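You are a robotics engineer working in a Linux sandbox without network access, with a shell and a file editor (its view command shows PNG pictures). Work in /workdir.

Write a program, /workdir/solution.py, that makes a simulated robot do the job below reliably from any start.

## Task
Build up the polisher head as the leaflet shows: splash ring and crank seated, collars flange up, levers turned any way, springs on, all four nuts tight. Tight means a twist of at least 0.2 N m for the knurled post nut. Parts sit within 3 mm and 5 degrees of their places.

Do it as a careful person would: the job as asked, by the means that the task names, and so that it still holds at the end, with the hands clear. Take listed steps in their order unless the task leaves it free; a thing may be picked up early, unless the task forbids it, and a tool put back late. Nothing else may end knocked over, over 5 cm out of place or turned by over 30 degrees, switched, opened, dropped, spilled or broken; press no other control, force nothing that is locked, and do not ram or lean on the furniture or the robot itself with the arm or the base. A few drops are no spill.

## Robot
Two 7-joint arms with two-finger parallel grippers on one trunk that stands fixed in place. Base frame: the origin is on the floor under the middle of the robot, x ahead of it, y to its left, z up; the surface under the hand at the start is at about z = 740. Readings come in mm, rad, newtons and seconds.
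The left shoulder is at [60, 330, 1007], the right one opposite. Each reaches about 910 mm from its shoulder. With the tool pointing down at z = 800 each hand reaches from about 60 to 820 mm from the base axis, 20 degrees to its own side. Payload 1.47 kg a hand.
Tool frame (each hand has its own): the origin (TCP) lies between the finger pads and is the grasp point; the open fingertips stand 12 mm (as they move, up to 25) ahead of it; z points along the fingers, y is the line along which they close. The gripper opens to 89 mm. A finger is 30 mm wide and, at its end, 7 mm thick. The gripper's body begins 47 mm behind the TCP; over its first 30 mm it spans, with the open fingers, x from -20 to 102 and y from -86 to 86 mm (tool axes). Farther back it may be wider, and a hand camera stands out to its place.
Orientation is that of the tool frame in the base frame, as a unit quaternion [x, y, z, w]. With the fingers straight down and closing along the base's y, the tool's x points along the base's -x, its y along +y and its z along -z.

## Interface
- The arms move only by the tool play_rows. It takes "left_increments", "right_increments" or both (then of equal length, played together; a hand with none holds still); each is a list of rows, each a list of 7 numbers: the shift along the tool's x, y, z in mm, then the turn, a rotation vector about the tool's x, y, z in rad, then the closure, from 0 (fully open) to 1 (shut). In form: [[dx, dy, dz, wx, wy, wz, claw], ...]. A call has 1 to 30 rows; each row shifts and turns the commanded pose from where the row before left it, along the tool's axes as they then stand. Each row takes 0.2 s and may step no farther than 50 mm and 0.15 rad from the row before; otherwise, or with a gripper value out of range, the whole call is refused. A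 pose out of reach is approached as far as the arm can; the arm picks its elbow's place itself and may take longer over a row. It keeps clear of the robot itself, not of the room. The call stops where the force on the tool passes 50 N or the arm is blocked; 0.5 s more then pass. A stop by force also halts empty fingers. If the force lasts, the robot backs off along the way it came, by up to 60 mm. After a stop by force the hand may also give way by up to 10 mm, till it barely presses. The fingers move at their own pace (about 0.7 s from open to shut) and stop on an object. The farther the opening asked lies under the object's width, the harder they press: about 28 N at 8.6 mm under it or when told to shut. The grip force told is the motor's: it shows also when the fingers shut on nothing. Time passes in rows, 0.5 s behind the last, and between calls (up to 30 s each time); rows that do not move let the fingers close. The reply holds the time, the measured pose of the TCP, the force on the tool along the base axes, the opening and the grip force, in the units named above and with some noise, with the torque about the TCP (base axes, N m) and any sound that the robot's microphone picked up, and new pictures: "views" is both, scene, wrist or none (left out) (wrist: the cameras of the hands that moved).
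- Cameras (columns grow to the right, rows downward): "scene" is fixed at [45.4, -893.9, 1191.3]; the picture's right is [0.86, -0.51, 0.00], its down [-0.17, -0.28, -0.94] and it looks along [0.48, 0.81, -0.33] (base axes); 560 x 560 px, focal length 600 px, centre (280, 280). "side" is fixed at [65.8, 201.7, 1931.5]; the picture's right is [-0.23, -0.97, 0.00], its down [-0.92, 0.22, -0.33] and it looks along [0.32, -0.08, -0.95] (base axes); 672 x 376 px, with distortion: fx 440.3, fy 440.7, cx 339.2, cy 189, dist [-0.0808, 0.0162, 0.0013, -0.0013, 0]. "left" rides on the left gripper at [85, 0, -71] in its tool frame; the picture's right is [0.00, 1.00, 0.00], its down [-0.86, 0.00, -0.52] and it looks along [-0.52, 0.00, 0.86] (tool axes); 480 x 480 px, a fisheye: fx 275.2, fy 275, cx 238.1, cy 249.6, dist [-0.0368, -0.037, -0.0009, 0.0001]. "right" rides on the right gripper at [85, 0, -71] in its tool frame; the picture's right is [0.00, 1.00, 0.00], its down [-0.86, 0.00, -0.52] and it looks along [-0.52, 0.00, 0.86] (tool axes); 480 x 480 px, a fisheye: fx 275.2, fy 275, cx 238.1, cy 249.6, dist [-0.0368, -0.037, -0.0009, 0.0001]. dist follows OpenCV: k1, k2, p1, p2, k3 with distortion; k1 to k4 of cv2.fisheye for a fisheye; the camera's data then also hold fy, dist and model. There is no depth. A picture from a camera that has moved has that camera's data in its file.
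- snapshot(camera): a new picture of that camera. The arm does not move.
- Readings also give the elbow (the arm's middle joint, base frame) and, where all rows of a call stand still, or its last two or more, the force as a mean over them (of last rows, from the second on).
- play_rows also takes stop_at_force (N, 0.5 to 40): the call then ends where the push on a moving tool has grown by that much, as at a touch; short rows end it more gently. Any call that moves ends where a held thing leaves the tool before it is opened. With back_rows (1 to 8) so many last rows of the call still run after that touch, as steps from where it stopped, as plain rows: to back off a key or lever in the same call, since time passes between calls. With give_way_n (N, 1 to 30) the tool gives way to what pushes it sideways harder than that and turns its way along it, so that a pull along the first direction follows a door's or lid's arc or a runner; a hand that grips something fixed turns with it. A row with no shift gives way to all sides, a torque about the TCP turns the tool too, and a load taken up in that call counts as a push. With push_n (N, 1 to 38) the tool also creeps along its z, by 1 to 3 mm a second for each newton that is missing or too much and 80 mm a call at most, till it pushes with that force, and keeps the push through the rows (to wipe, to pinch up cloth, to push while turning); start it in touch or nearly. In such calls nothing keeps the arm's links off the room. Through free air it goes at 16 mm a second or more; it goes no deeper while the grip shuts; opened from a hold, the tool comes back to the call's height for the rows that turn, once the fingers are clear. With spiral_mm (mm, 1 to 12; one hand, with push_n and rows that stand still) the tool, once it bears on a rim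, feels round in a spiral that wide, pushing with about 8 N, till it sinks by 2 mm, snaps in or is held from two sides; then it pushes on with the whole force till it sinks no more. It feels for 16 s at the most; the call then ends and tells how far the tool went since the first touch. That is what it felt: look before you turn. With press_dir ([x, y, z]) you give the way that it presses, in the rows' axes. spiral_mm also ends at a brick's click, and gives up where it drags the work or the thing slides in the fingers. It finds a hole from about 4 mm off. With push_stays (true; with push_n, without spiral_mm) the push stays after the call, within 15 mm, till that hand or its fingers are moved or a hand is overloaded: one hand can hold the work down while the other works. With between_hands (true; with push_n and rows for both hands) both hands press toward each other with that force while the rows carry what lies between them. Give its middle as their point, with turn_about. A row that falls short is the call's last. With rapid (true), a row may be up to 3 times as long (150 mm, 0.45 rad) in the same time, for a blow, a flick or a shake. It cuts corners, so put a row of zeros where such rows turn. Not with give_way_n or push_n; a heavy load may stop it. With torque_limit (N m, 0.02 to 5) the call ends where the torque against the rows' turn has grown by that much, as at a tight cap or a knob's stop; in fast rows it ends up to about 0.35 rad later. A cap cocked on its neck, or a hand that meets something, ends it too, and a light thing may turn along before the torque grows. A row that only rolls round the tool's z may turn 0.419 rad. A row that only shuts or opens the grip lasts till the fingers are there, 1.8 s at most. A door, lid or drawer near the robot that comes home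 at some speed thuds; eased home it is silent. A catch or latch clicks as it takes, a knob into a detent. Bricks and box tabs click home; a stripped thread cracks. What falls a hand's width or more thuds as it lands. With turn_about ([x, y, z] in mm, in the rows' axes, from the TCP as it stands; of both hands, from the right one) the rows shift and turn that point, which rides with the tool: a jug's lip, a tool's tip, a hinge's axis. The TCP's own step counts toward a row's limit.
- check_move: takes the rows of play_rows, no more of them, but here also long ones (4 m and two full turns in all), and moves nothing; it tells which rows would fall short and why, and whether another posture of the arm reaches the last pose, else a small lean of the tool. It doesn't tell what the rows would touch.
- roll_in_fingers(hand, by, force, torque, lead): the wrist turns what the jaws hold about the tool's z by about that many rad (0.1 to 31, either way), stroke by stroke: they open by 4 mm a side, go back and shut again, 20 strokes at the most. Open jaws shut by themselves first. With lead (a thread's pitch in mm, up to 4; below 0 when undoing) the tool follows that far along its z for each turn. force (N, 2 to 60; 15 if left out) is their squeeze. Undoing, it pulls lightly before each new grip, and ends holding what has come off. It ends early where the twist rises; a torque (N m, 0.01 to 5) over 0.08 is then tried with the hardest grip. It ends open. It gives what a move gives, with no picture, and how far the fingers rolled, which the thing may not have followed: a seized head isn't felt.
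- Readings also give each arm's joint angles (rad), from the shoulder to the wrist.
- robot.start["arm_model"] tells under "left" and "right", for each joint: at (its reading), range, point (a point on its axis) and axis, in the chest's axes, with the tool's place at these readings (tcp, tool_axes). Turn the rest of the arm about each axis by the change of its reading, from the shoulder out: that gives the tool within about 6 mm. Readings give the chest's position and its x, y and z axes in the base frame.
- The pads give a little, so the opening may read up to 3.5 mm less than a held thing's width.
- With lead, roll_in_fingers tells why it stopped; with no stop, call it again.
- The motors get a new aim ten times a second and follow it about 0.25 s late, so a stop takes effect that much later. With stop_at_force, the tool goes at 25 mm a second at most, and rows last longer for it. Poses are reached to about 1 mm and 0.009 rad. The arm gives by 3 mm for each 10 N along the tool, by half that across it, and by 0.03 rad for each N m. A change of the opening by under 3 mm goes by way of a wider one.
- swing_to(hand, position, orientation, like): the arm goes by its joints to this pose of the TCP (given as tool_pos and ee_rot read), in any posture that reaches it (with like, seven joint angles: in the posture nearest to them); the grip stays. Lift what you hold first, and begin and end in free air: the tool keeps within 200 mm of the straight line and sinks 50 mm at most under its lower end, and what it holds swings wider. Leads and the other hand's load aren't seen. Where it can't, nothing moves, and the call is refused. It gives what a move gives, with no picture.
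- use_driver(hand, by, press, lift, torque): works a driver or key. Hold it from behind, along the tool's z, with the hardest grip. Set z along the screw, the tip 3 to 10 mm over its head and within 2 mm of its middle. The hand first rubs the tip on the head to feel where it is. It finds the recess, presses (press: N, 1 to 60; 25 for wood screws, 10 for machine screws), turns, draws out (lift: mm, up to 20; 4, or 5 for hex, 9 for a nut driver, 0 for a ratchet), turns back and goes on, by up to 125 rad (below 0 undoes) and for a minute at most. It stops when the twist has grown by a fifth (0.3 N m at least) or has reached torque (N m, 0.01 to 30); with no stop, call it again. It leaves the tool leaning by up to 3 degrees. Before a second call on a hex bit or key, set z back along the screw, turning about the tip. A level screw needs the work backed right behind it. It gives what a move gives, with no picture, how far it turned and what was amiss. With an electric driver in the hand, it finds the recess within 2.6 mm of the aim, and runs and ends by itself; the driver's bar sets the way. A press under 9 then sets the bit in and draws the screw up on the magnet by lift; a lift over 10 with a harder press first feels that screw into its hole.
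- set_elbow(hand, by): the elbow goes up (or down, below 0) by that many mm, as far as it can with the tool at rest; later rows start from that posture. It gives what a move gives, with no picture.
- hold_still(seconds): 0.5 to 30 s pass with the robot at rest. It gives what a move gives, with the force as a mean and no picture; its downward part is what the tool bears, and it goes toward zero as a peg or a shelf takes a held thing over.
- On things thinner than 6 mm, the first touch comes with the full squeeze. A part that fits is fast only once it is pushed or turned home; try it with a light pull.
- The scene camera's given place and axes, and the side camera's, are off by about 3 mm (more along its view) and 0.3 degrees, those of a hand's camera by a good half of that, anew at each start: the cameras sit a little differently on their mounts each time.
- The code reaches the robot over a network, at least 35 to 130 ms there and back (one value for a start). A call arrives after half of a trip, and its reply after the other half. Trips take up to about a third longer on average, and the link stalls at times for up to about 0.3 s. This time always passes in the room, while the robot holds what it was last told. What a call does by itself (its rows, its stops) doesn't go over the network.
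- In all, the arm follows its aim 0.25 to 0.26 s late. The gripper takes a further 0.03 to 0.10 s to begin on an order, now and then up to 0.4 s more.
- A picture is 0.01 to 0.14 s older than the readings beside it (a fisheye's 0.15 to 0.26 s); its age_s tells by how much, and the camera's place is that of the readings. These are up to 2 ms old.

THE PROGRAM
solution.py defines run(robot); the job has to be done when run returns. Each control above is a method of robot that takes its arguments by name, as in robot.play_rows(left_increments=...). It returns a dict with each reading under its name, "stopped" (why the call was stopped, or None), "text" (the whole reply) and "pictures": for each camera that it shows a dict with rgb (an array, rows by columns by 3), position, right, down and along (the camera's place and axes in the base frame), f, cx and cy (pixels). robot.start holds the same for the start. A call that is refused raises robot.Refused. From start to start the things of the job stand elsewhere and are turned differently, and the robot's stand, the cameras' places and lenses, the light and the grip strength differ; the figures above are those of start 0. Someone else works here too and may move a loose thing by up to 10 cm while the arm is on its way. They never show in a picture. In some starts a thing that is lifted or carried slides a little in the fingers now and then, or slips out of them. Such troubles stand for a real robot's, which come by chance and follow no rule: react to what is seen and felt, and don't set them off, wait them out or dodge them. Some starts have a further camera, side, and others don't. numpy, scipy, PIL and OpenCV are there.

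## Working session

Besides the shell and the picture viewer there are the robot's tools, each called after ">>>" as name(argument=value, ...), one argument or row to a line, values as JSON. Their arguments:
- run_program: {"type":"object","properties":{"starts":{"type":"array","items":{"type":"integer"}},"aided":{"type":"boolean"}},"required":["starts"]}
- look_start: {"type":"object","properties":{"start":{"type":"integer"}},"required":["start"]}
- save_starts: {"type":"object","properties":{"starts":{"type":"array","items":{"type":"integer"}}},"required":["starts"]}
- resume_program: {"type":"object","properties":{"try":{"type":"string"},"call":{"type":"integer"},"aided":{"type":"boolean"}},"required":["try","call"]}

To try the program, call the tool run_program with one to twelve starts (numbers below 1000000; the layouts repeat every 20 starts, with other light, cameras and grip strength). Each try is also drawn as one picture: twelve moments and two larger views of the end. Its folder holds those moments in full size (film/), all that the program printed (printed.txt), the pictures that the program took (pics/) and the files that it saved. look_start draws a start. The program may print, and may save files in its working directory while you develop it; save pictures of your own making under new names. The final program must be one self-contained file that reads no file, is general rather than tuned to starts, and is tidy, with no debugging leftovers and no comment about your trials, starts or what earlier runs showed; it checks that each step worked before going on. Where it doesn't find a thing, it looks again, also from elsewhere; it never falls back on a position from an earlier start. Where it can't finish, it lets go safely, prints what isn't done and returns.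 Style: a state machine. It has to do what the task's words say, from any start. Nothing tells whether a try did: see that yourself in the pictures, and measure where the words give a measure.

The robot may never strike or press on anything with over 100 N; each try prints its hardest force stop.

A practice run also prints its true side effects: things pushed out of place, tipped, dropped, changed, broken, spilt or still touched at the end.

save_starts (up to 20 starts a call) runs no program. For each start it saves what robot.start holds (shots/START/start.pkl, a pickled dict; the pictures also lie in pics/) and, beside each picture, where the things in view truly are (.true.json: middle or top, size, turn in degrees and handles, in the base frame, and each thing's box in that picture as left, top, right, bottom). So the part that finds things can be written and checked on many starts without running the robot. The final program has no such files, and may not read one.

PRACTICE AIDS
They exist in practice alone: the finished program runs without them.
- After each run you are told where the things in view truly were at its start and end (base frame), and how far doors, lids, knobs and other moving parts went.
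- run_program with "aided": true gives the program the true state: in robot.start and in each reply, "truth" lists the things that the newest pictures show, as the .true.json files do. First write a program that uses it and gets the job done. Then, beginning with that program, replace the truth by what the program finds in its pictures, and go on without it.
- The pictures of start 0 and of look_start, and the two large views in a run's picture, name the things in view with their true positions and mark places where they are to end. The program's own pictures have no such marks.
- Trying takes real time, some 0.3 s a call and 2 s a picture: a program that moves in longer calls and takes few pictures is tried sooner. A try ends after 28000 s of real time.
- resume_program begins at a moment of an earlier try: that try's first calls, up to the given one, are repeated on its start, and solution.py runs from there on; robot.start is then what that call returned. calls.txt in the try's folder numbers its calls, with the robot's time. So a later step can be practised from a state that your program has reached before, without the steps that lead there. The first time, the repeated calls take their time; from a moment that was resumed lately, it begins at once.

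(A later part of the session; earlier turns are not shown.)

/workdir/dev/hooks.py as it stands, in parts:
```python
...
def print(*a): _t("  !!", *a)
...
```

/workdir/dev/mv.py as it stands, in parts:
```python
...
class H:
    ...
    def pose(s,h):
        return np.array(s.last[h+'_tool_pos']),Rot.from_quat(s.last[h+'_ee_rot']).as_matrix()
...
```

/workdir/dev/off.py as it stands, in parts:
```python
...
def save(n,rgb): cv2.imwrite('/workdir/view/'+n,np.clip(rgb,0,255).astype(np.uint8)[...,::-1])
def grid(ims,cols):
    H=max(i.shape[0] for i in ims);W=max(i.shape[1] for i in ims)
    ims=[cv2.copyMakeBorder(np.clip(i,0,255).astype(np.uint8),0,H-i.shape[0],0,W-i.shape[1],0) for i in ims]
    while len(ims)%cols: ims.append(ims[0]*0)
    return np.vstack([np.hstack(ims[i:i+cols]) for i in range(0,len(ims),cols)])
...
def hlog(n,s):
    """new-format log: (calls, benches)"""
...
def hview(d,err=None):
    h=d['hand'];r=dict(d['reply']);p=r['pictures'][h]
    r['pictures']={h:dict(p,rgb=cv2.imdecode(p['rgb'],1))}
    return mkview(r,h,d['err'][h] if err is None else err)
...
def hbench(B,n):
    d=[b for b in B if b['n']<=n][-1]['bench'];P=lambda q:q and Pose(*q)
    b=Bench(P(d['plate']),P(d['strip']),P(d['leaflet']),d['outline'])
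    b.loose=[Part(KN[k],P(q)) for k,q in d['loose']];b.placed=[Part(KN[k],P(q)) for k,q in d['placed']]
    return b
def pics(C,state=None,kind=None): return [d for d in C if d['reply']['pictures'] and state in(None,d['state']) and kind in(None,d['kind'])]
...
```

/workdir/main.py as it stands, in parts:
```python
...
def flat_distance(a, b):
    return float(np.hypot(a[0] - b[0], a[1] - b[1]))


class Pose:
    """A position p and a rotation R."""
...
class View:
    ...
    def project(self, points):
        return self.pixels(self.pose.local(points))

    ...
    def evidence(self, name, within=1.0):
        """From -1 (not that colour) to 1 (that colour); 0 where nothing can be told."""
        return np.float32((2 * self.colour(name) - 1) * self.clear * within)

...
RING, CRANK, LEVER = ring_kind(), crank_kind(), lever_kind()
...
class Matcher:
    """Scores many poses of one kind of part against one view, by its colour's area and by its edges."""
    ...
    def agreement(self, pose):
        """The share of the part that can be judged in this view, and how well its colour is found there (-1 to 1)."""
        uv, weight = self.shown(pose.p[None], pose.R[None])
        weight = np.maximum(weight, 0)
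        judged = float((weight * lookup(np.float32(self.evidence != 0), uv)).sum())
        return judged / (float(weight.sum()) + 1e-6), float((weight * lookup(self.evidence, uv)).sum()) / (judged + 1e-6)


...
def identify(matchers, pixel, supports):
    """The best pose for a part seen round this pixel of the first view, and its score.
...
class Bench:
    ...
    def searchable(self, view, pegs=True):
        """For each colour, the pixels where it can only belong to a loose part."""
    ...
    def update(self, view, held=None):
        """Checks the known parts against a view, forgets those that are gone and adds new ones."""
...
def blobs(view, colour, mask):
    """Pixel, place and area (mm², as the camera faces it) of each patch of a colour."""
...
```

>>> run_program(
  starts=[2,3,5,6,7,10,12,13,15,18],
  aided=true,
)

```text
start 2: the program ran to its end; ended at 141 s after 53 calls; force stops 0; side effects: none; picture: runs/014_start2/film.png
truly, at the start (base frame, mm): splash ring middle [534.0, 347.0, 748.0], turned 5.0 degrees; orbit crank middle [356.0, 363.0, 753.0], turned 39.0 degrees; post collar middle [357.0, 230.0, 755.0], turned 59.0 degrees; loose clamp lever middle [649.0, -41.0, 751.0], turned -91.0 degrees; pressure spring middle [572.0, -92.0, 749.0], turned 111.0 degrees; post collar middle [295.0, 137.0, 755.0], turned 176.0 degrees; loose clamp lever middle [544.0, -182.0, 764.0], turned -2.0 degrees; pressure spring middle [286.0, -66.0, 749.0], turned -16.0 degrees; post collar middle [429.0, 541.0, 755.0], turned -75.0 degrees; loose clamp lever middle [673.0, -273.0, 751.0], turned 160.0 degrees; pressure spring middle [445.0, -81.0, 749.0], turned -78.0 degrees; post collar middle [506.0, 575.0, 755.0], turned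 88.0 degrees; loose clamp lever middle [743.0, -369.0, 751.0], turned -91.0 degrees; pressure spring middle [357.0, -89.0, 749.0], turned -62.0 degrees; knurled post nut middle [388.0, -433.0, 748.0], turned 115.0 degrees; knurled post nut middle [459.0, -307.0, 748.0], turned -95.0 degrees
truly, at the end (base frame, mm): splash ring middle [472.0, 69.0, 794.0], turned -26.0 degrees; orbit crank middle [356.0, 363.0, 753.0], turned 39.0 degrees; post collar middle [357.0, 230.0, 755.0], turned 59.0 degrees; loose clamp lever middle [649.0, -41.0, 751.0], turned -91.0 degrees; pressure spring middle [572.0, -92.0, 749.0], turned 111.0 degrees; post collar middle [295.0, 137.0, 755.0], turned 176.0 degrees; loose clamp lever middle [544.0, -182.0, 764.0], turned -2.0 degrees; pressure spring middle [286.0, -66.0, 749.0], turned -16.0 degrees; post collar middle [429.0, 541.0, 755.0], turned -75.0 degrees; loose clamp lever middle [673.0, -273.0, 751.0], turned 160.0 degrees; pressure spring middle [445.0, -81.0, 749.0], turned -78.0 degrees; post collar middle [506.0, 575.0, 755.0], turned 88.0 degrees; loose clamp lever middle [743.0, -369.0, 751.0], turned -91.0 degrees; pressure spring middle [357.0, -89.0, 749.0], turned -62.0 degrees; knurled post nut middle [388.0, -433.0, 748.0], turned 115.0 degrees; knurled post nut middle [459.0, -307.0, 748.0], turned -95.0 degrees

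start 3: the program ran to its end; ended at 143 s after 55 calls; force stops 0; side effects: none; picture: runs/014_start3/film.png
truly, at the start (base frame, mm): splash ring middle [543.0, 270.0, 748.0], turned -171.0 degrees; orbit crank middle [391.0, 274.0, 753.0], turned -88.0 degrees; post collar middle [291.0, 380.0, 755.0], turned 169.0 degrees; loose clamp lever middle [375.0, -185.0, 751.0], turned 177.0 degrees; pressure spring middle [395.0, -379.0, 749.0], turned 98.0 degrees; post collar middle [313.0, 214.0, 755.0], turned -160.0 degrees; loose clamp lever middle [317.0, -413.0, 751.0], turned -30.0 degrees; pressure spring middle [653.0, -150.0, 749.0], turned -95.0 degrees; post collar middle [576.0, 484.0, 755.0], turned -29.0 degrees; loose clamp lever middle [515.0, -319.0, 763.0], turned 4.0 degrees; pressure spring middle [749.0, -391.0, 749.0], turned 20.0 degrees; post collar middle [492.0, 499.0, 755.0], turned 6.0 degrees; loose clamp lever middle [389.0, -566.0, 751.0], turned -90.0 degrees; pressure spring middle [480.0, -479.0, 749.0], turned 21.0 degrees; knurled post nut middle [575.0, -204.0, 748.0], turned 138.0 degrees; knurled post nut middle [621.0, -272.0, 748.0], turned -165.0 degrees
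truly, at the end (base frame, mm): splash ring middle [471.0, -30.0, 794.0], turned 159.0 degrees; orbit crank middle [391.0, 274.0, 753.0], turned -88.0 degrees; post collar middle [291.0, 380.0, 755.0], turned 169.0 degrees; loose clamp lever middle [375.0, -185.0, 751.0], turned 177.0 degrees; pressure spring middle [395.0, -379.0, 749.0], turned 98.0 degrees; post collar middle [313.0, 214.0, 755.0], turned -160.0 degrees; loose clamp lever middle [317.0, -413.0, 751.0], turned -30.0 degrees; pressure spring middle [653.0, -150.0, 749.0], turned -95.0 degrees; post collar middle [576.0, 484.0, 755.0], turned -29.0 degrees; loose clamp lever middle [515.0, -319.0, 763.0], turned 4.0 degrees; pressure spring middle [749.0, -391.0, 749.0], turned 20.0 degrees; post collar middle [492.0, 499.0, 755.0], turned 6.0 degrees; loose clamp lever middle [389.0, -566.0, 751.0], turned -90.0 degrees; pressure spring middle [480.0, -479.0, 749.0], turned 21.0 degrees; knurled post nut middle [575.0, -204.0, 748.0], turned 138.0 degrees; knurled post nut middle [621.0, -272.0, 748.0], turned -165.0 degrees

start 5: the program ran to its end; ended at 1164 s after 456 calls; force stops 0; side effects: none; picture: runs/014_start5/film.png
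truly, at the start (base frame, mm): splash ring middle [630.0, 217.0, 748.0], turned 162.0 degrees; orbit crank middle [325.0, 469.0, 753.0], turned 155.0 degrees; post collar middle [331.0, 203.0, 755.0], turned -155.0 degrees; loose clamp lever middle [543.0, -259.0, 751.0], turned 170.0 degrees; pressure spring middle [596.0, 71.0, 749.0], turned 80.0 degrees; post collar middle [243.0, 179.0, 755.0], turned 54.0 degrees; loose clamp lever middle [558.0, -341.0, 751.0], turned 60.0 degrees; pressure spring middle [607.0, -164.0, 749.0], turned -78.0 degrees; post collar middle [370.0, 342.0, 755.0], turned -153.0 degrees; loose clamp lever middle [237.0, -401.0, 751.0], turned -93.0 degrees; pressure spring middle [343.0, -233.0, 749.0], turned 148.0 degrees; post collar middle [346.0, 130.0, 755.0], turned -88.0 degrees; loose clamp lever middle [362.0, -397.0, 751.0], turned -152.0 degrees; pressure spring middle [344.0, -462.0, 749.0], turned 57.0 degrees; knurled post nut middle [269.0, 111.0, 748.0], turned -122.0 degrees; knurled post nut middle [249.0, 20.0, 748.0], turned 111.0 degrees
truly, at the end (base frame, mm): splash ring middle [422.0, -31.0, 794.0], turned 113.0 degrees; orbit crank middle [422.0, -30.0, 805.0], turned -86.0 degrees; post collar middle [328.0, 64.0, 801.0], turned -165.0 degrees; loose clamp lever middle [502.0, 56.0, 828.0], turned -164.0 degrees; pressure spring middle [327.0, -124.0, 844.0], turned 77.0 degrees; post collar middle [328.0, -124.0, 801.0], turned 36.0 degrees; loose clamp lever middle [513.0, -108.0, 828.0], turned 88.0 degrees; pressure spring middle [517.0, 64.0, 844.0], turned -46.0 degrees; post collar middle [516.0, 64.0, 801.0], turned 174.0 degrees; loose clamp lever middle [344.0, -121.0, 828.0], turned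 -2.0 degrees; pressure spring middle [328.0, 64.0, 844.0], turned 165.0 degrees; post collar middle [516.0, -124.0, 801.0], turned -103.0 degrees; loose clamp lever middle [331.0, 48.0, 828.0], turned -92.0 degrees; pressure spring middle [516.0, -125.0, 844.0], turned 99.0 degrees; knurled post nut middle [516.0, -124.0, 861.0], turned 166.0 degrees; knurled post nut middle [328.0, -124.0, 861.0], turned 50.0 degrees

start 6: the program ran to its end; ended at 1132 s after 505 calls; force stops 0; side effects: none; picture: runs/014_start6/film.png
truly, at the start (base frame, mm): splash ring middle [549.0, 475.0, 748.0], turned 91.0 degrees; orbit crank middle [350.0, 627.0, 753.0], turned -167.0 degrees; post collar middle [267.0, 479.0, 755.0], turned -72.0 degrees; loose clamp lever middle [259.0, 43.0, 751.0], turned -74.0 degrees; pressure spring middle [239.0, -27.0, 749.0], turned 167.0 degrees; post collar middle [545.0, 681.0, 755.0], turned 7.0 degrees; loose clamp lever middle [494.0, -32.0, 764.0], turned -2.0 degrees; pressure spring middle [375.0, -111.0, 749.0], turned 138.0 degrees; post collar middle [414.0, 519.0, 755.0], turned 0.0 degrees; loose clamp lever middle [464.0, -271.0, 751.0], turned 80.0 degrees; pressure spring middle [414.0, 71.0, 749.0], turned 4.0 degrees; post collar middle [490.0, 616.0, 755.0], turned -124.0 degrees; loose clamp lever middle [573.0, -268.0, 751.0], turned 143.0 degrees; pressure spring middle [250.0, -103.0, 749.0], turned -107.0 degrees; knurled post nut middle [608.0, 197.0, 748.0], turned 101.0 degrees; knurled post nut middle [336.0, 51.0, 748.0], turned 55.0 degrees
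truly, at the end (base frame, mm): splash ring middle [421.0, 220.0, 794.0], turned 61.0 degrees; orbit crank middle [422.0, 220.0, 805.0], turned -90.0 degrees; post collar middle [328.0, 314.0, 801.0], turned -103.0 degrees; loose clamp lever middle [519.0, 298.0, 828.0], turned -92.0 degrees; pressure spring middle [516.0, 314.0, 844.0], turned -133.0 degrees; post collar middle [328.0, 126.0, 801.0], turned -67.0 degrees; loose clamp lever middle [344.0, 318.0, 828.0], turned 0.0 degrees; pressure spring middle [327.0, 126.0, 844.0], turned 170.0 degrees; post collar middle [516.0, 314.0, 801.0], turned -28.0 degrees; loose clamp lever middle [505.0, 138.0, 828.0], turned 118.0 degrees; pressure spring middle [516.0, 125.0, 844.0], turned 2.0 degrees; post collar middle [516.0, 126.0, 801.0], turned 173.0 degrees; loose clamp lever middle [344.0, 129.0, 828.0], turned 0.0 degrees; pressure spring middle [328.0, 313.0, 844.0], turned -50.0 degrees; knurled post nut middle [516.0, 314.0, 861.0], turned 88.0 degrees; knurled post nut middle [328.0, 314.0, 861.0], turned 74.0 degrees

start 7: the program ran to its end; ended at 1125 s after 501 calls; force stops 0; side effects: none; picture: runs/014_start7/film.png
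truly, at the start (base frame, mm): splash ring middle [558.0, 240.0, 748.0], turned -8.0 degrees; orbit crank middle [537.0, 402.0, 753.0], turned -112.0 degrees; post collar middle [354.0, 277.0, 755.0], turned 129.0 degrees; loose clamp lever middle [334.0, -284.0, 751.0], turned 136.0 degrees; pressure spring middle [268.0, -284.0, 749.0], turned -100.0 degrees; post collar middle [270.0, 286.0, 755.0], turned -88.0 degrees; loose clamp lever middle [347.0, -513.0, 751.0], turned 75.0 degrees; pressure spring middle [277.0, -82.0, 749.0], turned 176.0 degrees; post collar middle [286.0, 353.0, 755.0], turned 138.0 degrees; loose clamp lever middle [521.0, -263.0, 757.0], turned 3.0 degrees; pressure spring middle [599.0, -273.0, 749.0], turned 141.0 degrees; post collar middle [246.0, 464.0, 755.0], turned 67.0 degrees; loose clamp lever middle [574.0, -405.0, 751.0], turned 147.0 degrees; pressure spring middle [386.0, -182.0, 749.0], turned -29.0 degrees; knurled post nut middle [245.0, -217.0, 748.0], turned 98.0 degrees; knurled post nut middle [332.0, -180.0, 748.0], turned -122.0 degrees
truly, at the end (base frame, mm): splash ring middle [421.0, -30.0, 794.0], turned -21.0 degrees; orbit crank middle [422.0, -31.0, 805.0], turned -91.0 degrees; post collar middle [328.0, -125.0, 801.0], turned 85.0 degrees; loose clamp lever middle [344.0, 67.0, 828.0], turned -1.0 degrees; pressure spring middle [328.0, -125.0, 844.0], turned -72.0 degrees; post collar middle [327.0, 64.0, 801.0], turned -117.0 degrees; loose clamp lever middle [325.0, -108.0, 828.0], turned 89.0 degrees; pressure spring middle [327.0, 63.0, 844.0], turned 178.0 degrees; post collar middle [516.0, -124.0, 801.0], turned 97.0 degrees; loose clamp lever middle [513.0, -108.0, 828.0], turned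 88.0 degrees; pressure spring middle [516.0, -125.0, 844.0], turned 156.0 degrees; post collar middle [516.0, 64.0, 801.0], turned 16.0 degrees; loose clamp lever middle [503.0, 55.0, 828.0], turned -158.0 degrees; pressure spring middle [516.0, 64.0, 844.0], turned -23.0 degrees; knurled post nut middle [328.0, -124.0, 861.0], turned 73.0 degrees; knurled post nut middle [328.0, 64.0, 861.0], turned -121.0 degrees

start 10: the program ran to its end; ended at 613 s after 277 calls; force stops 0; side effects: none; picture: runs/014_start10/film.png
truly, at the start (base frame, mm): splash ring middle [496.0, 218.0, 748.0], turned -101.0 degrees; orbit crank middle [303.0, 302.0, 753.0], turned -98.0 degrees; post collar middle [262.0, 112.0, 755.0], turned -45.0 degrees; loose clamp lever middle [566.0, -456.0, 751.0], turned -27.0 degrees; pressure spring middle [587.0, -85.0, 749.0], turned -142.0 degrees; post collar middle [268.0, -32.0, 755.0], turned -114.0 degrees; loose clamp lever middle [410.0, -276.0, 754.0], turned -126.0 degrees; pressure spring middle [581.0, -300.0, 749.0], turned 115.0 degrees; post collar middle [251.0, 212.0, 755.0], turned 74.0 degrees; loose clamp lever middle [500.0, -190.0, 760.0], turned -173.0 degrees; pressure spring middle [513.0, -302.0, 749.0], turned 15.0 degrees; post collar middle [605.0, 420.0, 755.0], turned 129.0 degrees; loose clamp lever middle [258.0, -486.0, 751.0], turned -91.0 degrees; pressure spring middle [371.0, -477.0, 749.0], turned -101.0 degrees; knurled post nut middle [430.0, -383.0, 748.0], turned -14.0 degrees; knurled post nut middle [309.0, -239.0, 748.0], turned 56.0 degrees
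truly, at the end (base frame, mm): splash ring middle [422.0, -29.0, 794.0], turned -115.0 degrees; orbit crank middle [422.0, -30.0, 805.0], turned -91.0 degrees; post collar middle [328.0, -124.0, 801.0], turned -72.0 degrees; loose clamp lever middle [520.0, 48.0, 828.0], turned -89.0 degrees; pressure spring middle [587.0, -85.0, 749.0], turned -142.0 degrees; post collar middle [516.0, 64.0, 801.0], turned -129.0 degrees; loose clamp lever middle [331.0, 47.0, 828.0], turned -91.0 degrees; pressure spring middle [516.0, 64.0, 844.0], turned 145.0 degrees; post collar middle [516.0, -124.0, 801.0], turned 22.0 degrees; loose clamp lever middle [324.0, -108.0, 828.0], turned 89.0 degrees; pressure spring middle [328.0, -124.0, 844.0], turned 43.0 degrees; post collar middle [328.0, 64.0, 801.0], turned 87.0 degrees; loose clamp lever middle [512.0, -108.0, 828.0], turned 89.0 degrees; pressure spring middle [516.0, -124.0, 844.0], turned -57.0 degrees; knurled post nut middle [430.0, -383.0, 748.0], turned -14.0 degrees; knurled post nut middle [309.0, -239.0, 748.0], turned 56.0 degrees

start 12: the program ran to its end; ended at 1251 s after 617 calls; force stops 0; side effects: none; picture: runs/014_start12/film.png
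truly, at the start (base frame, mm): splash ring middle [508.0, 375.0, 748.0], turned 84.0 degrees; orbit crank middle [289.0, 321.0, 753.0], turned -61.0 degrees; post collar middle [247.0, 175.0, 755.0], turned -129.0 degrees; loose clamp lever middle [574.0, -81.0, 751.0], turned -99.0 degrees; pressure spring middle [257.0, -94.0, 749.0], turned 67.0 degrees; post collar middle [266.0, 43.0, 755.0], turned -129.0 degrees; loose clamp lever middle [484.0, -394.0, 751.0], turned -150.0 degrees; pressure spring middle [381.0, -185.0, 749.0], turned -7.0 degrees; post collar middle [336.0, 434.0, 755.0], turned 16.0 degrees; loose clamp lever middle [248.0, -369.0, 751.0], turned -97.0 degrees; pressure spring middle [602.0, -262.0, 749.0], turned 109.0 degrees; post collar middle [281.0, 509.0, 755.0], turned 19.0 degrees; loose clamp lever middle [427.0, -26.0, 754.0], turned -128.0 degrees; pressure spring middle [313.0, -206.0, 749.0], turned -101.0 degrees; knurled post nut middle [332.0, -46.0, 748.0], turned 99.0 degrees; knurled post nut middle [341.0, -122.0, 748.0], turned 161.0 degrees
truly, at the end (base frame, mm): splash ring middle [422.0, 121.0, 794.0], turned 54.0 degrees; orbit crank middle [422.0, 120.0, 805.0], turned -90.0 degrees; post collar middle [328.0, 26.0, 801.0], turned -135.0 degrees; loose clamp lever middle [520.0, 198.0, 828.0], turned -90.0 degrees; pressure spring middle [516.0, 214.0, 844.0], turned 110.0 degrees; post collar middle [328.0, 214.0, 801.0], turned -100.0 degrees; loose clamp lever middle [500.0, 22.0, 828.0], turned 179.0 degrees; pressure spring middle [327.0, 26.0, 844.0], turned 0.0 degrees; post collar middle [516.0, 214.0, 801.0], turned -22.0 degrees; loose clamp lever middle [344.0, 209.0, 828.0], turned -32.0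 degrees; pressure spring middle [517.0, 26.0, 844.0], turned 138.0 degrees; post collar middle [516.0, 26.0, 801.0], turned -57.0 degrees; loose clamp lever middle [344.0, 29.0, 828.0], turned -1.0 degrees; pressure spring middle [328.0, 215.0, 844.0], turned -60.0 degrees; knurled post nut middle [516.0, 26.0, 861.0], turned 62.0 degrees; knurled post nut middle [328.0, 214.0, 861.0], turned 160.0 degrees

start 13: the program ran to its end; ended at 560 s after 360 calls; force stops 0; side effects: none; picture: runs/014_start13/film.png
truly, at the start (base frame, mm): splash ring middle [503.0, 364.0, 748.0], turned -4.0 degrees; orbit crank middle [361.0, 564.0, 753.0], turned -118.0 degrees; post collar middle [256.0, 37.0, 755.0], turned -142.0 degrees; loose clamp lever middle [250.0, -127.0, 751.0], turned 71.0 degrees; pressure spring middle [648.0, -159.0, 749.0], turned -168.0 degrees; post collar middle [366.0, 384.0, 755.0], turned -45.0 degrees; loose clamp lever middle [283.0, -267.0, 751.0], turned -111.0 degrees; pressure spring middle [269.0, 109.0, 749.0], turned 16.0 degrees; post collar middle [303.0, 398.0, 755.0], turned 144.0 degrees; loose clamp lever middle [521.0, -127.0, 754.0], turned 76.0 degrees; pressure spring middle [409.0, -333.0, 749.0], turned -89.0 degrees; post collar middle [268.0, 213.0, 755.0], turned 44.0 degrees; loose clamp lever middle [465.0, -256.0, 763.0], turned 1.0 degrees; pressure spring middle [383.0, -33.0, 749.0], turned -59.0 degrees; knurled post nut middle [316.0, -88.0, 748.0], turned 55.0 degrees; knurled post nut middle [389.0, -157.0, 748.0], turned -3.0 degrees
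truly, at the end (base frame, mm): splash ring middle [422.0, 119.0, 794.0], turned -34.0 degrees; orbit crank middle [422.0, 120.0, 805.0], turned -91.0 degrees; post collar middle [328.0, 26.0, 801.0], turned -151.0 degrees; loose clamp lever middle [513.0, 42.0, 828.0], turned 88.0 degrees; pressure spring middle [648.0, -159.0, 749.0], turned -168.0 degrees; post collar middle [516.0, 214.0, 801.0], turned -62.0 degrees; loose clamp lever middle [339.0, 202.0, 828.0], turned -60.0 degrees; pressure spring middle [269.0, 109.0, 749.0], turned 16.0 degrees; post collar middle [516.0, 26.0, 801.0], turned 101.0 degrees; loose clamp lever middle [324.0, 42.0, 828.0], turned 93.0 degrees; pressure spring middle [409.0, -333.0, 749.0], turned -89.0 degrees; post collar middle [328.0, 214.0, 801.0], turned 44.0 degrees; loose clamp lever middle [284.0, -264.0, 749.0], turned -18.0 degrees; pressure spring middle [383.0, -33.0, 749.0], turned -59.0 degrees; knurled post nut middle [316.0, -88.0, 748.0], turned 55.0 degrees; knurled post nut middle [389.0, -157.0, 748.0], turned -3.0 degrees

start 15: the program ran to its end; ended at 510 s after 236 calls; force stops 0; side effects: none; picture: runs/014_start15/film.png
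truly, at the start (base frame, mm): splash ring middle [453.0, 218.0, 748.0], turned -98.0 degrees; orbit crank middle [547.0, 488.0, 753.0], turned -26.0 degrees; post collar middle [496.0, 377.0, 755.0], turned 120.0 degrees; loose clamp lever middle [592.0, -282.0, 751.0], turned -139.0 degrees; pressure spring middle [530.0, -190.0, 749.0], turned 61.0 degrees; post collar middle [329.0, 362.0, 755.0], turned 118.0 degrees; loose clamp lever middle [488.0, -342.0, 763.0], turned -50.0 degrees; pressure spring middle [312.0, -299.0, 749.0], turned -56.0 degrees; post collar middle [291.0, 187.0, 755.0], turned 107.0 degrees; loose clamp lever middle [322.0, -456.0, 751.0], turned -81.0 degrees; pressure spring middle [257.0, -339.0, 749.0], turned 36.0 degrees; post collar middle [383.0, 419.0, 755.0], turned 91.0 degrees; loose clamp lever middle [483.0, -492.0, 754.0], turned -28.0 degrees; pressure spring middle [250.0, -432.0, 749.0], turned 83.0 degrees; knurled post nut middle [268.0, -218.0, 748.0], turned -14.0 degrees; knurled post nut middle [423.0, -432.0, 748.0], turned -94.0 degrees
truly, at the end (base frame, mm): splash ring middle [422.0, -30.0, 794.0], turned -127.0 degrees; orbit crank middle [422.0, -30.0, 805.0], turned -89.0 degrees; post collar middle [516.0, -124.0, 801.0], turned 78.0 degrees; loose clamp lever middle [519.0, 48.0, 828.0], turned -92.0 degrees; pressure spring middle [530.0, -190.0, 749.0], turned 61.0 degrees; post collar middle [516.0, 64.0, 801.0], turned 89.0 degrees; loose clamp lever middle [421.0, -310.0, 749.0], turned -61.0 degrees; pressure spring middle [312.0, -299.0, 749.0], turned -56.0 degrees; post collar middle [328.0, -124.0, 801.0], turned 72.0 degrees; loose clamp lever middle [512.0, -108.0, 828.0], turned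 90.0 degrees; pressure spring middle [257.0, -339.0, 749.0], turned 36.0 degrees; post collar middle [328.0, 64.0, 801.0], turned 32.0 degrees; loose clamp lever middle [344.0, 68.0, 828.0], turned 0.0 degrees; pressure spring middle [250.0, -432.0, 749.0], turned 83.0 degrees; knurled post nut middle [268.0, -218.0, 748.0], turned -14.0 degrees; knurled post nut middle [423.0, -432.0, 748.0], turned -94.0 degrees

start 18: the program ran to its end; ended at 1225 s after 458 calls; force stops 0; side effects: none; picture: runs/014_start18/film.png
truly, at the start (base frame, mm): splash ring middle [558.0, 311.0, 748.0], turned 0.0 degrees; orbit crank middle [618.0, 472.0, 753.0], turned -154.0 degrees; post collar middle [245.0, 454.0, 755.0], turned 44.0 degrees; loose clamp lever middle [247.0, 36.0, 751.0], turned 69.0 degrees; pressure spring middle [506.0, -467.0, 749.0], turned 32.0 degrees; post collar middle [252.0, 167.0, 755.0], turned 45.0 degrees; loose clamp lever middle [494.0, -232.0, 764.0], turned -2.0 degrees; pressure spring middle [280.0, -390.0, 749.0], turned 80.0 degrees; post collar middle [412.0, 284.0, 755.0], turned 172.0 degrees; loose clamp lever middle [493.0, -301.0, 764.0], turned 2.0 degrees; pressure spring middle [580.0, -413.0, 749.0], turned 101.0 degrees; post collar middle [337.0, 386.0, 755.0], turned -37.0 degrees; loose clamp lever middle [374.0, -256.0, 751.0], turned 99.0 degrees; pressure spring middle [571.0, -170.0, 749.0], turned -111.0 degrees; knurled post nut middle [361.0, -138.0, 748.0], turned 29.0 degrees; knurled post nut middle [242.0, -238.0, 748.0], turned -119.0 degrees
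truly, at the end (base frame, mm): splash ring middle [422.0, 20.0, 794.0], turned -34.0 degrees; orbit crank middle [421.0, 20.0, 805.0], turned -90.0 degrees; post collar middle [328.0, 114.0, 801.0], turned -22.0 degrees; loose clamp lever middle [335.0, -60.0, 828.0], turned 49.0 degrees; pressure spring middle [327.0, 114.0, 844.0], turned 103.0 degrees; post collar middle [328.0, -75.0, 801.0], turned 36.0 degrees; loose clamp lever middle [512.0, -58.0, 828.0], turned 90.0 degrees; pressure spring middle [516.0, 114.0, 844.0], turned 135.0 degrees; post collar middle [516.0, 114.0, 801.0], turned 156.0 degrees; loose clamp lever middle [344.0, 117.0, 828.0], turned -2.0 degrees; pressure spring middle [516.0, -75.0, 844.0], turned 145.0 degrees; post collar middle [516.0, -74.0, 801.0], turned -93.0 degrees; loose clamp lever middle [500.0, 111.0, 828.0], turned 179.0 degrees; pressure spring middle [328.0, -75.0, 844.0], turned -89.0 degrees; knurled post nut middle [516.0, -74.0, 861.0], turned 5.0 degrees; knurled post nut middle [328.0, -74.0, 861.0], turned -128.0 degrees
```

```bash
cd /workdir; cat > dev/sum.sh <<'E'
#!/bin/sh
# sum.sh run : problems per start
for d in /workdir/runs/$(printf %03d $1)_start*; do echo "== ${d##*_} $(tail -1 $d/trace.txt)"
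awk '/^    [0-9]/{n=$1} /!!/&&!/is in place/{sub(/ *!! /,""); printf "  @%s %s\n",n,substr($0,1,130)} /Traceback/{print "  CRASH"}' $d/trace.txt | uniq -f1 -c | sed 's/^ *//' | head -${2:-8}; done
E
chmod +x dev/sum.sh; dev/sum.sh 14 9
```

```text
== start10 real 905 cpu 52 mem 199
12   @246 no way was found to pick up a spring
1   @277 not done: 1 x spring to put on, 4 x nut to put on
== start12 real 2412 cpu 39 mem 167
1   @208 a spring is not where it was
1   @617 the polisher head is built up
== start13 real 926 cpu 62 mem 200
1   @70 carry: the left hand did not get to its aim: stopped in row 7 (left hand): the held thing left the tool; the commanded pose is now
1   @180 carry: the right hand did not get to its aim: stopped in row 3 (right hand): the held thing left the tool; the commanded pose is n
1   @229 carry: the right hand did not get to its aim: stopped in row 1 (right hand): the held thing left the tool; the commanded pose is n
1   @326 carry: the right hand did not get to its aim: stopped in row 7 (right hand): the held thing left the tool; the commanded pose is n
12   @333 no way was found to pick up a lever
1   @360 not done: 1 x lever to put on, 4 x spring to put on, 4 x nut to put on
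== start15 real 772 cpu 65 mem 203
1   @137 carry: the right hand did not get to its aim: stopped in row 8 (right hand): the held thing left the tool; the commanded pose is n
18   @142 no way was found to pick up a lever
1   @236 not done: 1 x lever to put on, 4 x spring to put on, 4 x nut to put on
== start18 real 2296 cpu 25 mem 200
1   @157 carry: the right hand did not get to its aim: None
1   @458 not done: 1 x nut to tighten
== start2 real 192 cpu 13 mem 160
1   @53 not done: 1 x crank to put on, 4 x collar to put on, 4 x lever to put on, 4 x spring to put on, 4 x nut to put on
== start3 real 190 cpu 13 mem 160
1   @55 not done: 1 x crank to put on, 4 x collar to put on, 4 x lever to put on, 4 x spring to put on, 4 x nut to put on
== start5 real 2160 cpu 26 mem 165
1   @456 not done: 1 x nut to tighten
== start6 real 2152 cpu 25 mem 203
1   @505 the polisher head is built up
== start7 real 2048 cpu 35 mem 165
1   @36 a crank is not where it was
1   @44 carry: the left hand did not get to its aim: stopped in row 7 (left hand): the held thing left the tool; the commanded pose is now
4   @63 no way was found to pick up a collar
1   @501 the polisher head is built up
```

```bash
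cd /workdir/dev; grep -h 'by:\|.by.:' ../runs/014_start5/trace.txt ../runs/014_start18/trace.txt | sed "s/{.*}//; s/, / /g; s/  */ /g" | cut -c1-200; cat > t14.py <<'E'
from off import *
ims=[]
for s,c in((2,(356,363)),(3,(391,274))):
    C,B=hlog(14,s);b=hbench(B,20);P=Pose([*c,755])
    for d in sorted(pics(C,'survey'),key=lambda d:flat_distance(hview(d).pose.p,P.p))[:2]:
        v=hview(d,np.zeros(3));m=b.searchable(v)['brass'];u=np.round(v.project(P.p)).astype(int)
        bl=[x for x in blobs(v,'brass',m) if flat_distance(x[1],P.p)<40]
        r,bb=v._tints;print(s,v.rgb[u[1]-5,u[0]-10],r[u[1]-5,u[0]-10],bb[u[1]-5,u[0]-10],[(x[1],x[2]) for x in bl])
        for x in bl:
            mt=Matcher(CRANK,v,v.evidence('brass',m),x[1]);p,sc=identify([mt],x[0],[740]);print('  ',p.p,p.tilt,sc,mt.agreement(p))
        f=lambda im:cv2.resize(im[u[1]-40:u[1]+40,u[0]-40:u[0]+40],None,fx=2,fy=2)
        ims+=[f(v.rgb),f(np.dstack([(v.evidence('brass',m)+1)*127]*3))]
save('a.png',grid(ims,8))
E
python t14.py
```

```text
 291 656s r n0 [517.2 63.1 881.1] F [-0.3 1.0 0.2] Tz -0.02 g 39.5 j7 -1.9 the twist at the wrist rose to the torque asked for
 340 780s r n0 [516.0 -124.3 881.4] F [-0.3 0.1 -0.3] Tz 0.01 g 39.9 j7 3.1 
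 341 816s r n0 [515.1 -124.5 881.4] F [-0.4 -0.2 -0.5] Tz -0.03 g 40.5 j7 -0.1 the twist at the wrist rose to the torque asked for
 393 964s r n0 [328.2 63.9 880.6] F [0.1 0.0 0.2] Tz -0.01 g 40.5 j7 -2.1 the twist at the wrist rose to the torque asked for
 449 1102s r n0 [327.4 -122.5 880.0] F [0.7 0.1 0.3] Tz 0.01 g 40.0 j7 3.1 
 450 1121s r n0 [327.3 -124.0 880.2] F [-0.4 0.1 0.5] Tz 0.0 g 27.0 j7 3.1 the arm has no room for the strokes
 451 1135s r n0 [327.3 -124.0 880.3] F [1.1 0.8 0.0] Tz 0.05 g 27.0 j7 3.1 the arm has no room for the strokes
 452 1149s r n0 [327.3 -124.0 880.4] F [-0.1 0.3 0.0] Tz 0.0 g 27.0 j7 3.1 the arm has no room for the strokes
 276 613s r n0 [515.8 113.8 881.3] F [0.0 0.4 -0.1] Tz 0.0 g 40.8 j7 0.8 
 277 672s r n0 [516.1 113.7 881.0] F [0.2 0.2 -0.1] Tz -0.01 g 40.2 j7 0.7 
 278 721s r n0 [515.9 113.7 880.6] F [0.1 -0.5 -0.3] Tz 0.01 g 40.4 j7 0.5 
 279 754s r n0 [516.8 111.5 879.6] F [0.4 0.6 -0.1] Tz 0.02 g 40.0 j7 2.3 
 334 863s r n0 [515.8 -74.1 881.0] F [0.0 -0.4 0.1] Tz -0.02 g 40.4 j7 -1.3 the twist at the wrist rose to the torque asked for
 393 1027s l n0 [328.0 114.0 878.5] F [0.5 -0.3 0.4] Tz 0.01 g 40.8 j7 -0.9 
 394 1075s l n0 [327.9 114.0 876.4] F [-0.1 0.5 -0.1] Tz 0.03 g 40.8 j7 -0.7 
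 395 1102s l n0 [327.9 113.7 875.2] F [-0.4 0.5 -0.6] Tz -0.02 g 40.2 j7 -0.6 the twist at the wrist rose to the torque asked for
 455 1219s r n0 [327.9 -73.9 881.0] F [-0.1 1.1 -0.4] Tz -0.02 g 39.6 j7 -0.6 the twist at the wrist rose to the torque asked for
2 [247 252 173] 0.44733083 -0.23656537 [(array([354.81, 365.86, 755.  ]), np.float64(2064.907898423569))]
   [354.73 362.43 755.  ] 0.00011459665254114654 2807.7385629498835 (0.9999999995935404, 0.7701828668552098)
2 [131 139 142] 0.40971428 0.15374908 [(array([368.32, 367.89, 755.  ]), np.float64(1272.0598755654657))]
   [355.51 363.01 755.  ] 0.00011459665254114654 1758.1415332606239 (0.6908579556952246, 0.8292244969270783)Traceback (most recent call last):
  File "/workdir/dev/t14.py", line 12, in <module>
    ims+=[f(v.rgb),f(np.dstack([(v.evidence('brass',m)+1)*127]*3))]
          ~^^^^^^^
  File "/workdir/dev/t14.py", line 11, in <lambda>
    f=lambda im:cv2.resize(im[u[1]-40:u[1]+40,u[0]-40:u[0]+40],None,fx=2,fy=2)
                ~~~~~~~~~~^^^^^^^^^^^^^^^^^^^^^^^^^^^^^^^^^^^^^^^^^^^^^^^^^^^^
cv2.error: OpenCV(4.12.0) /io/opencv/modules/imgproc/src/resize.cpp:4208: error: (-215:Assertion failed) !ssize.empty() in function 'resize'
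```

View /workdir/view/a.png

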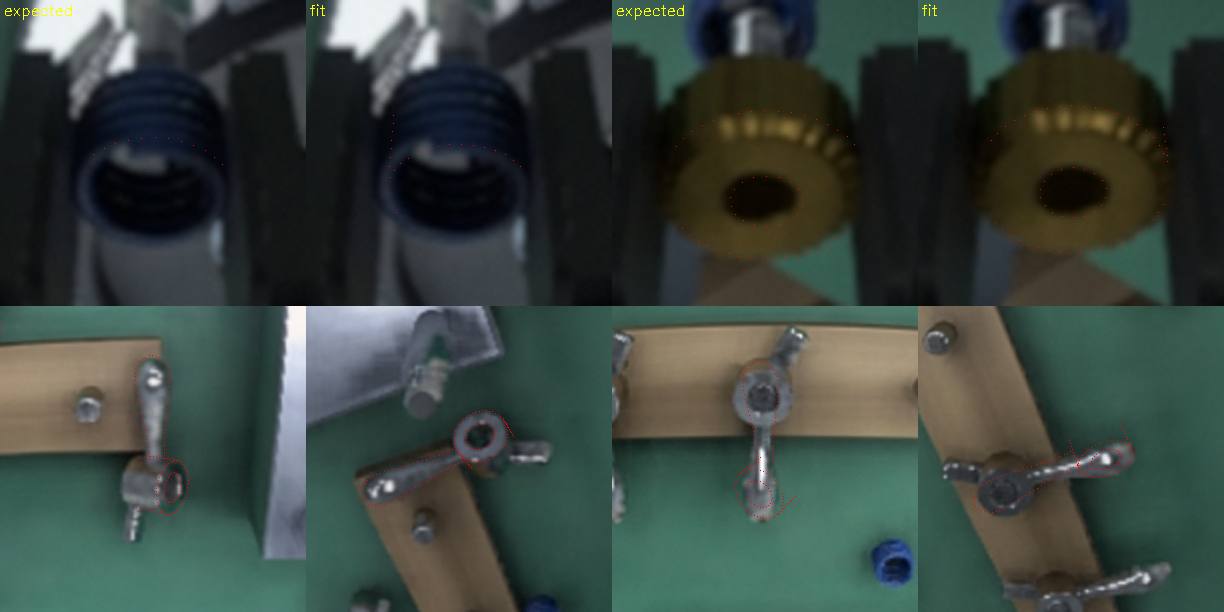

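```bash
cd /workdir/dev; grep -v '^    ' ../runs/014_start2/trace.txt | sed 's/  */ /g' | cut -c1-150 | head -22; cat > t14.py <<'E'
from off import *
for s,c in((2,(356,363)),(3,(391,274))):
    C,B=hlog(14,s)
    for bb in B[:2]: print(s,[(k,q[0]) for k,q in bb['bench']['loose'] if flat_distance(q[0],c)<60 or k=='crank'])
    b=hbench(B,20);b.loose=[];b.placed=[]
    for d in pics(C,'survey')[::-1]:
        b.update(hview(d,C[15]['err'][d['hand']]));print('  ',[(p.kind.name,p.pose.p,round(p.pose.tilt),round(p.seen_from)) for p in b.loose if flat_distance(p.pose.p,c)<60])
E
python t14.py
```

```text
survey 0s 
 plate [471.28, 69.93, 786.0] 0.38 [array([ 0.1, -1.5, 1. ]), array([-0.5, 0.1, -2.9])] [1, 0, 4, 4, 4, 6]
 cpu 5.6
measure_plate 21s 
 plate [472.3, 69.97, 786.0] -0.12 [array([ 0.1, -1.5, 1. ]), array([-0.5, 0.1, -2.9])] [1, 0, 4, 4, 4, 6]
choose 36s 
approach 36s splash ring [533.1 346.4 756. ] tilt 0 yaw 0 f0.0
 plan left seat [472.3 70. 802. ] tilt 0 open 21.0 square True
grasp 39s splash ring [534.2 346.3 756. ] tilt 0 yaw 0 f0.0
carry 45s splash ring [534.2 346.3 756. ] tilt 0 yaw 0 f0.0
 held [ 1.1 86.3 15. ] d [1.1 0. 1.5] [ 0.4 -0.1 -0.2]
seat 49s splash ring [534.2 346.3 756. ] tilt 0 yaw 0 f0.0
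let_go 54s splash ring [472.3 70. 802. ] tilt 0 yaw -30 f0.0
 !! the splash ring is in place
choose 57s 
search 57s 
search 81s 
search 100s 
search 119s 
search 138s 
 !! not done: 1 x crank to put on, 4 x collar to put on, 4 x lever to put on, 4 x spring to put on, 4 x nut to put on
real 192 cpu 13 mem 160
2 [('nut', array([369.08, 368.52, 756.  ])), ('nut', array([344.5 , 350.66, 756.  ]))]
2 [('nut', array([369.82, 369.08, 756.  ])), ('nut', array([350.58, 348.09, 756.  ]))]
   [('nut', array([364.72, 372.71, 756.  ]), 0, 375)]
   [('nut', array([364.72, 372.71, 756.  ]), 0, 375), ('nut', array([343.84, 352.89, 756.  ]), 0, 387)]
   [('nut', array([369.08, 368.52, 756.  ]), 0, 349), ('nut', array([344.5 , 350.66, 756.  ]), 0, 352)]
   [('nut', array([369.08, 368.52, 756.  ]), 0, 349), ('nut', array([344.5 , 350.66, 756.  ]), 0, 352)]
   [('nut', array([369.08, 368.52, 756.  ]), 0, 349), ('nut', array([344.5 , 350.66, 756.  ]), 0, 352)]
   [('nut', array([369.08, 368.52, 756.  ]), 0, 349), ('nut', array([344.5 , 350.66, 756.  ]), 0, 352)]
3 [('nut', array([388.16, 287.45, 756.  ])), ('nut', array([396.33, 257.49, 756.  ]))]
3 [('nut', array([388.16, 287.45, 756.  ])), ('nut', array([396.33, 257.49, 756.  ]))]
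   [('nut', array([402.08, 283.45, 756.  ]), 0, 366)]
   [('nut', array([388.16, 287.45, 756.  ]), 0, 362), ('nut', array([396.33, 257.49, 756.  ]), 0, 355)]
   [('nut', array([388.16, 287.45, 756.  ]), 0, 362), ('nut', array([396.33, 257.49, 756.  ]), 0, 355)]
   [('nut', array([388.16, 287.45, 756.  ]), 0, 362), ('nut', array([396.33, 257.49, 756.  ]), 0, 355)]
   [('nut', array([388.16, 287.45, 756.  ]), 0, 362), ('nut', array([396.33, 257.49, 756.  ]), 0, 355)]
   [('nut', array([388.16, 287.45, 756.  ]), 0, 362), ('nut', array([396.33, 257.49, 756.  ]), 0, 355)]
```

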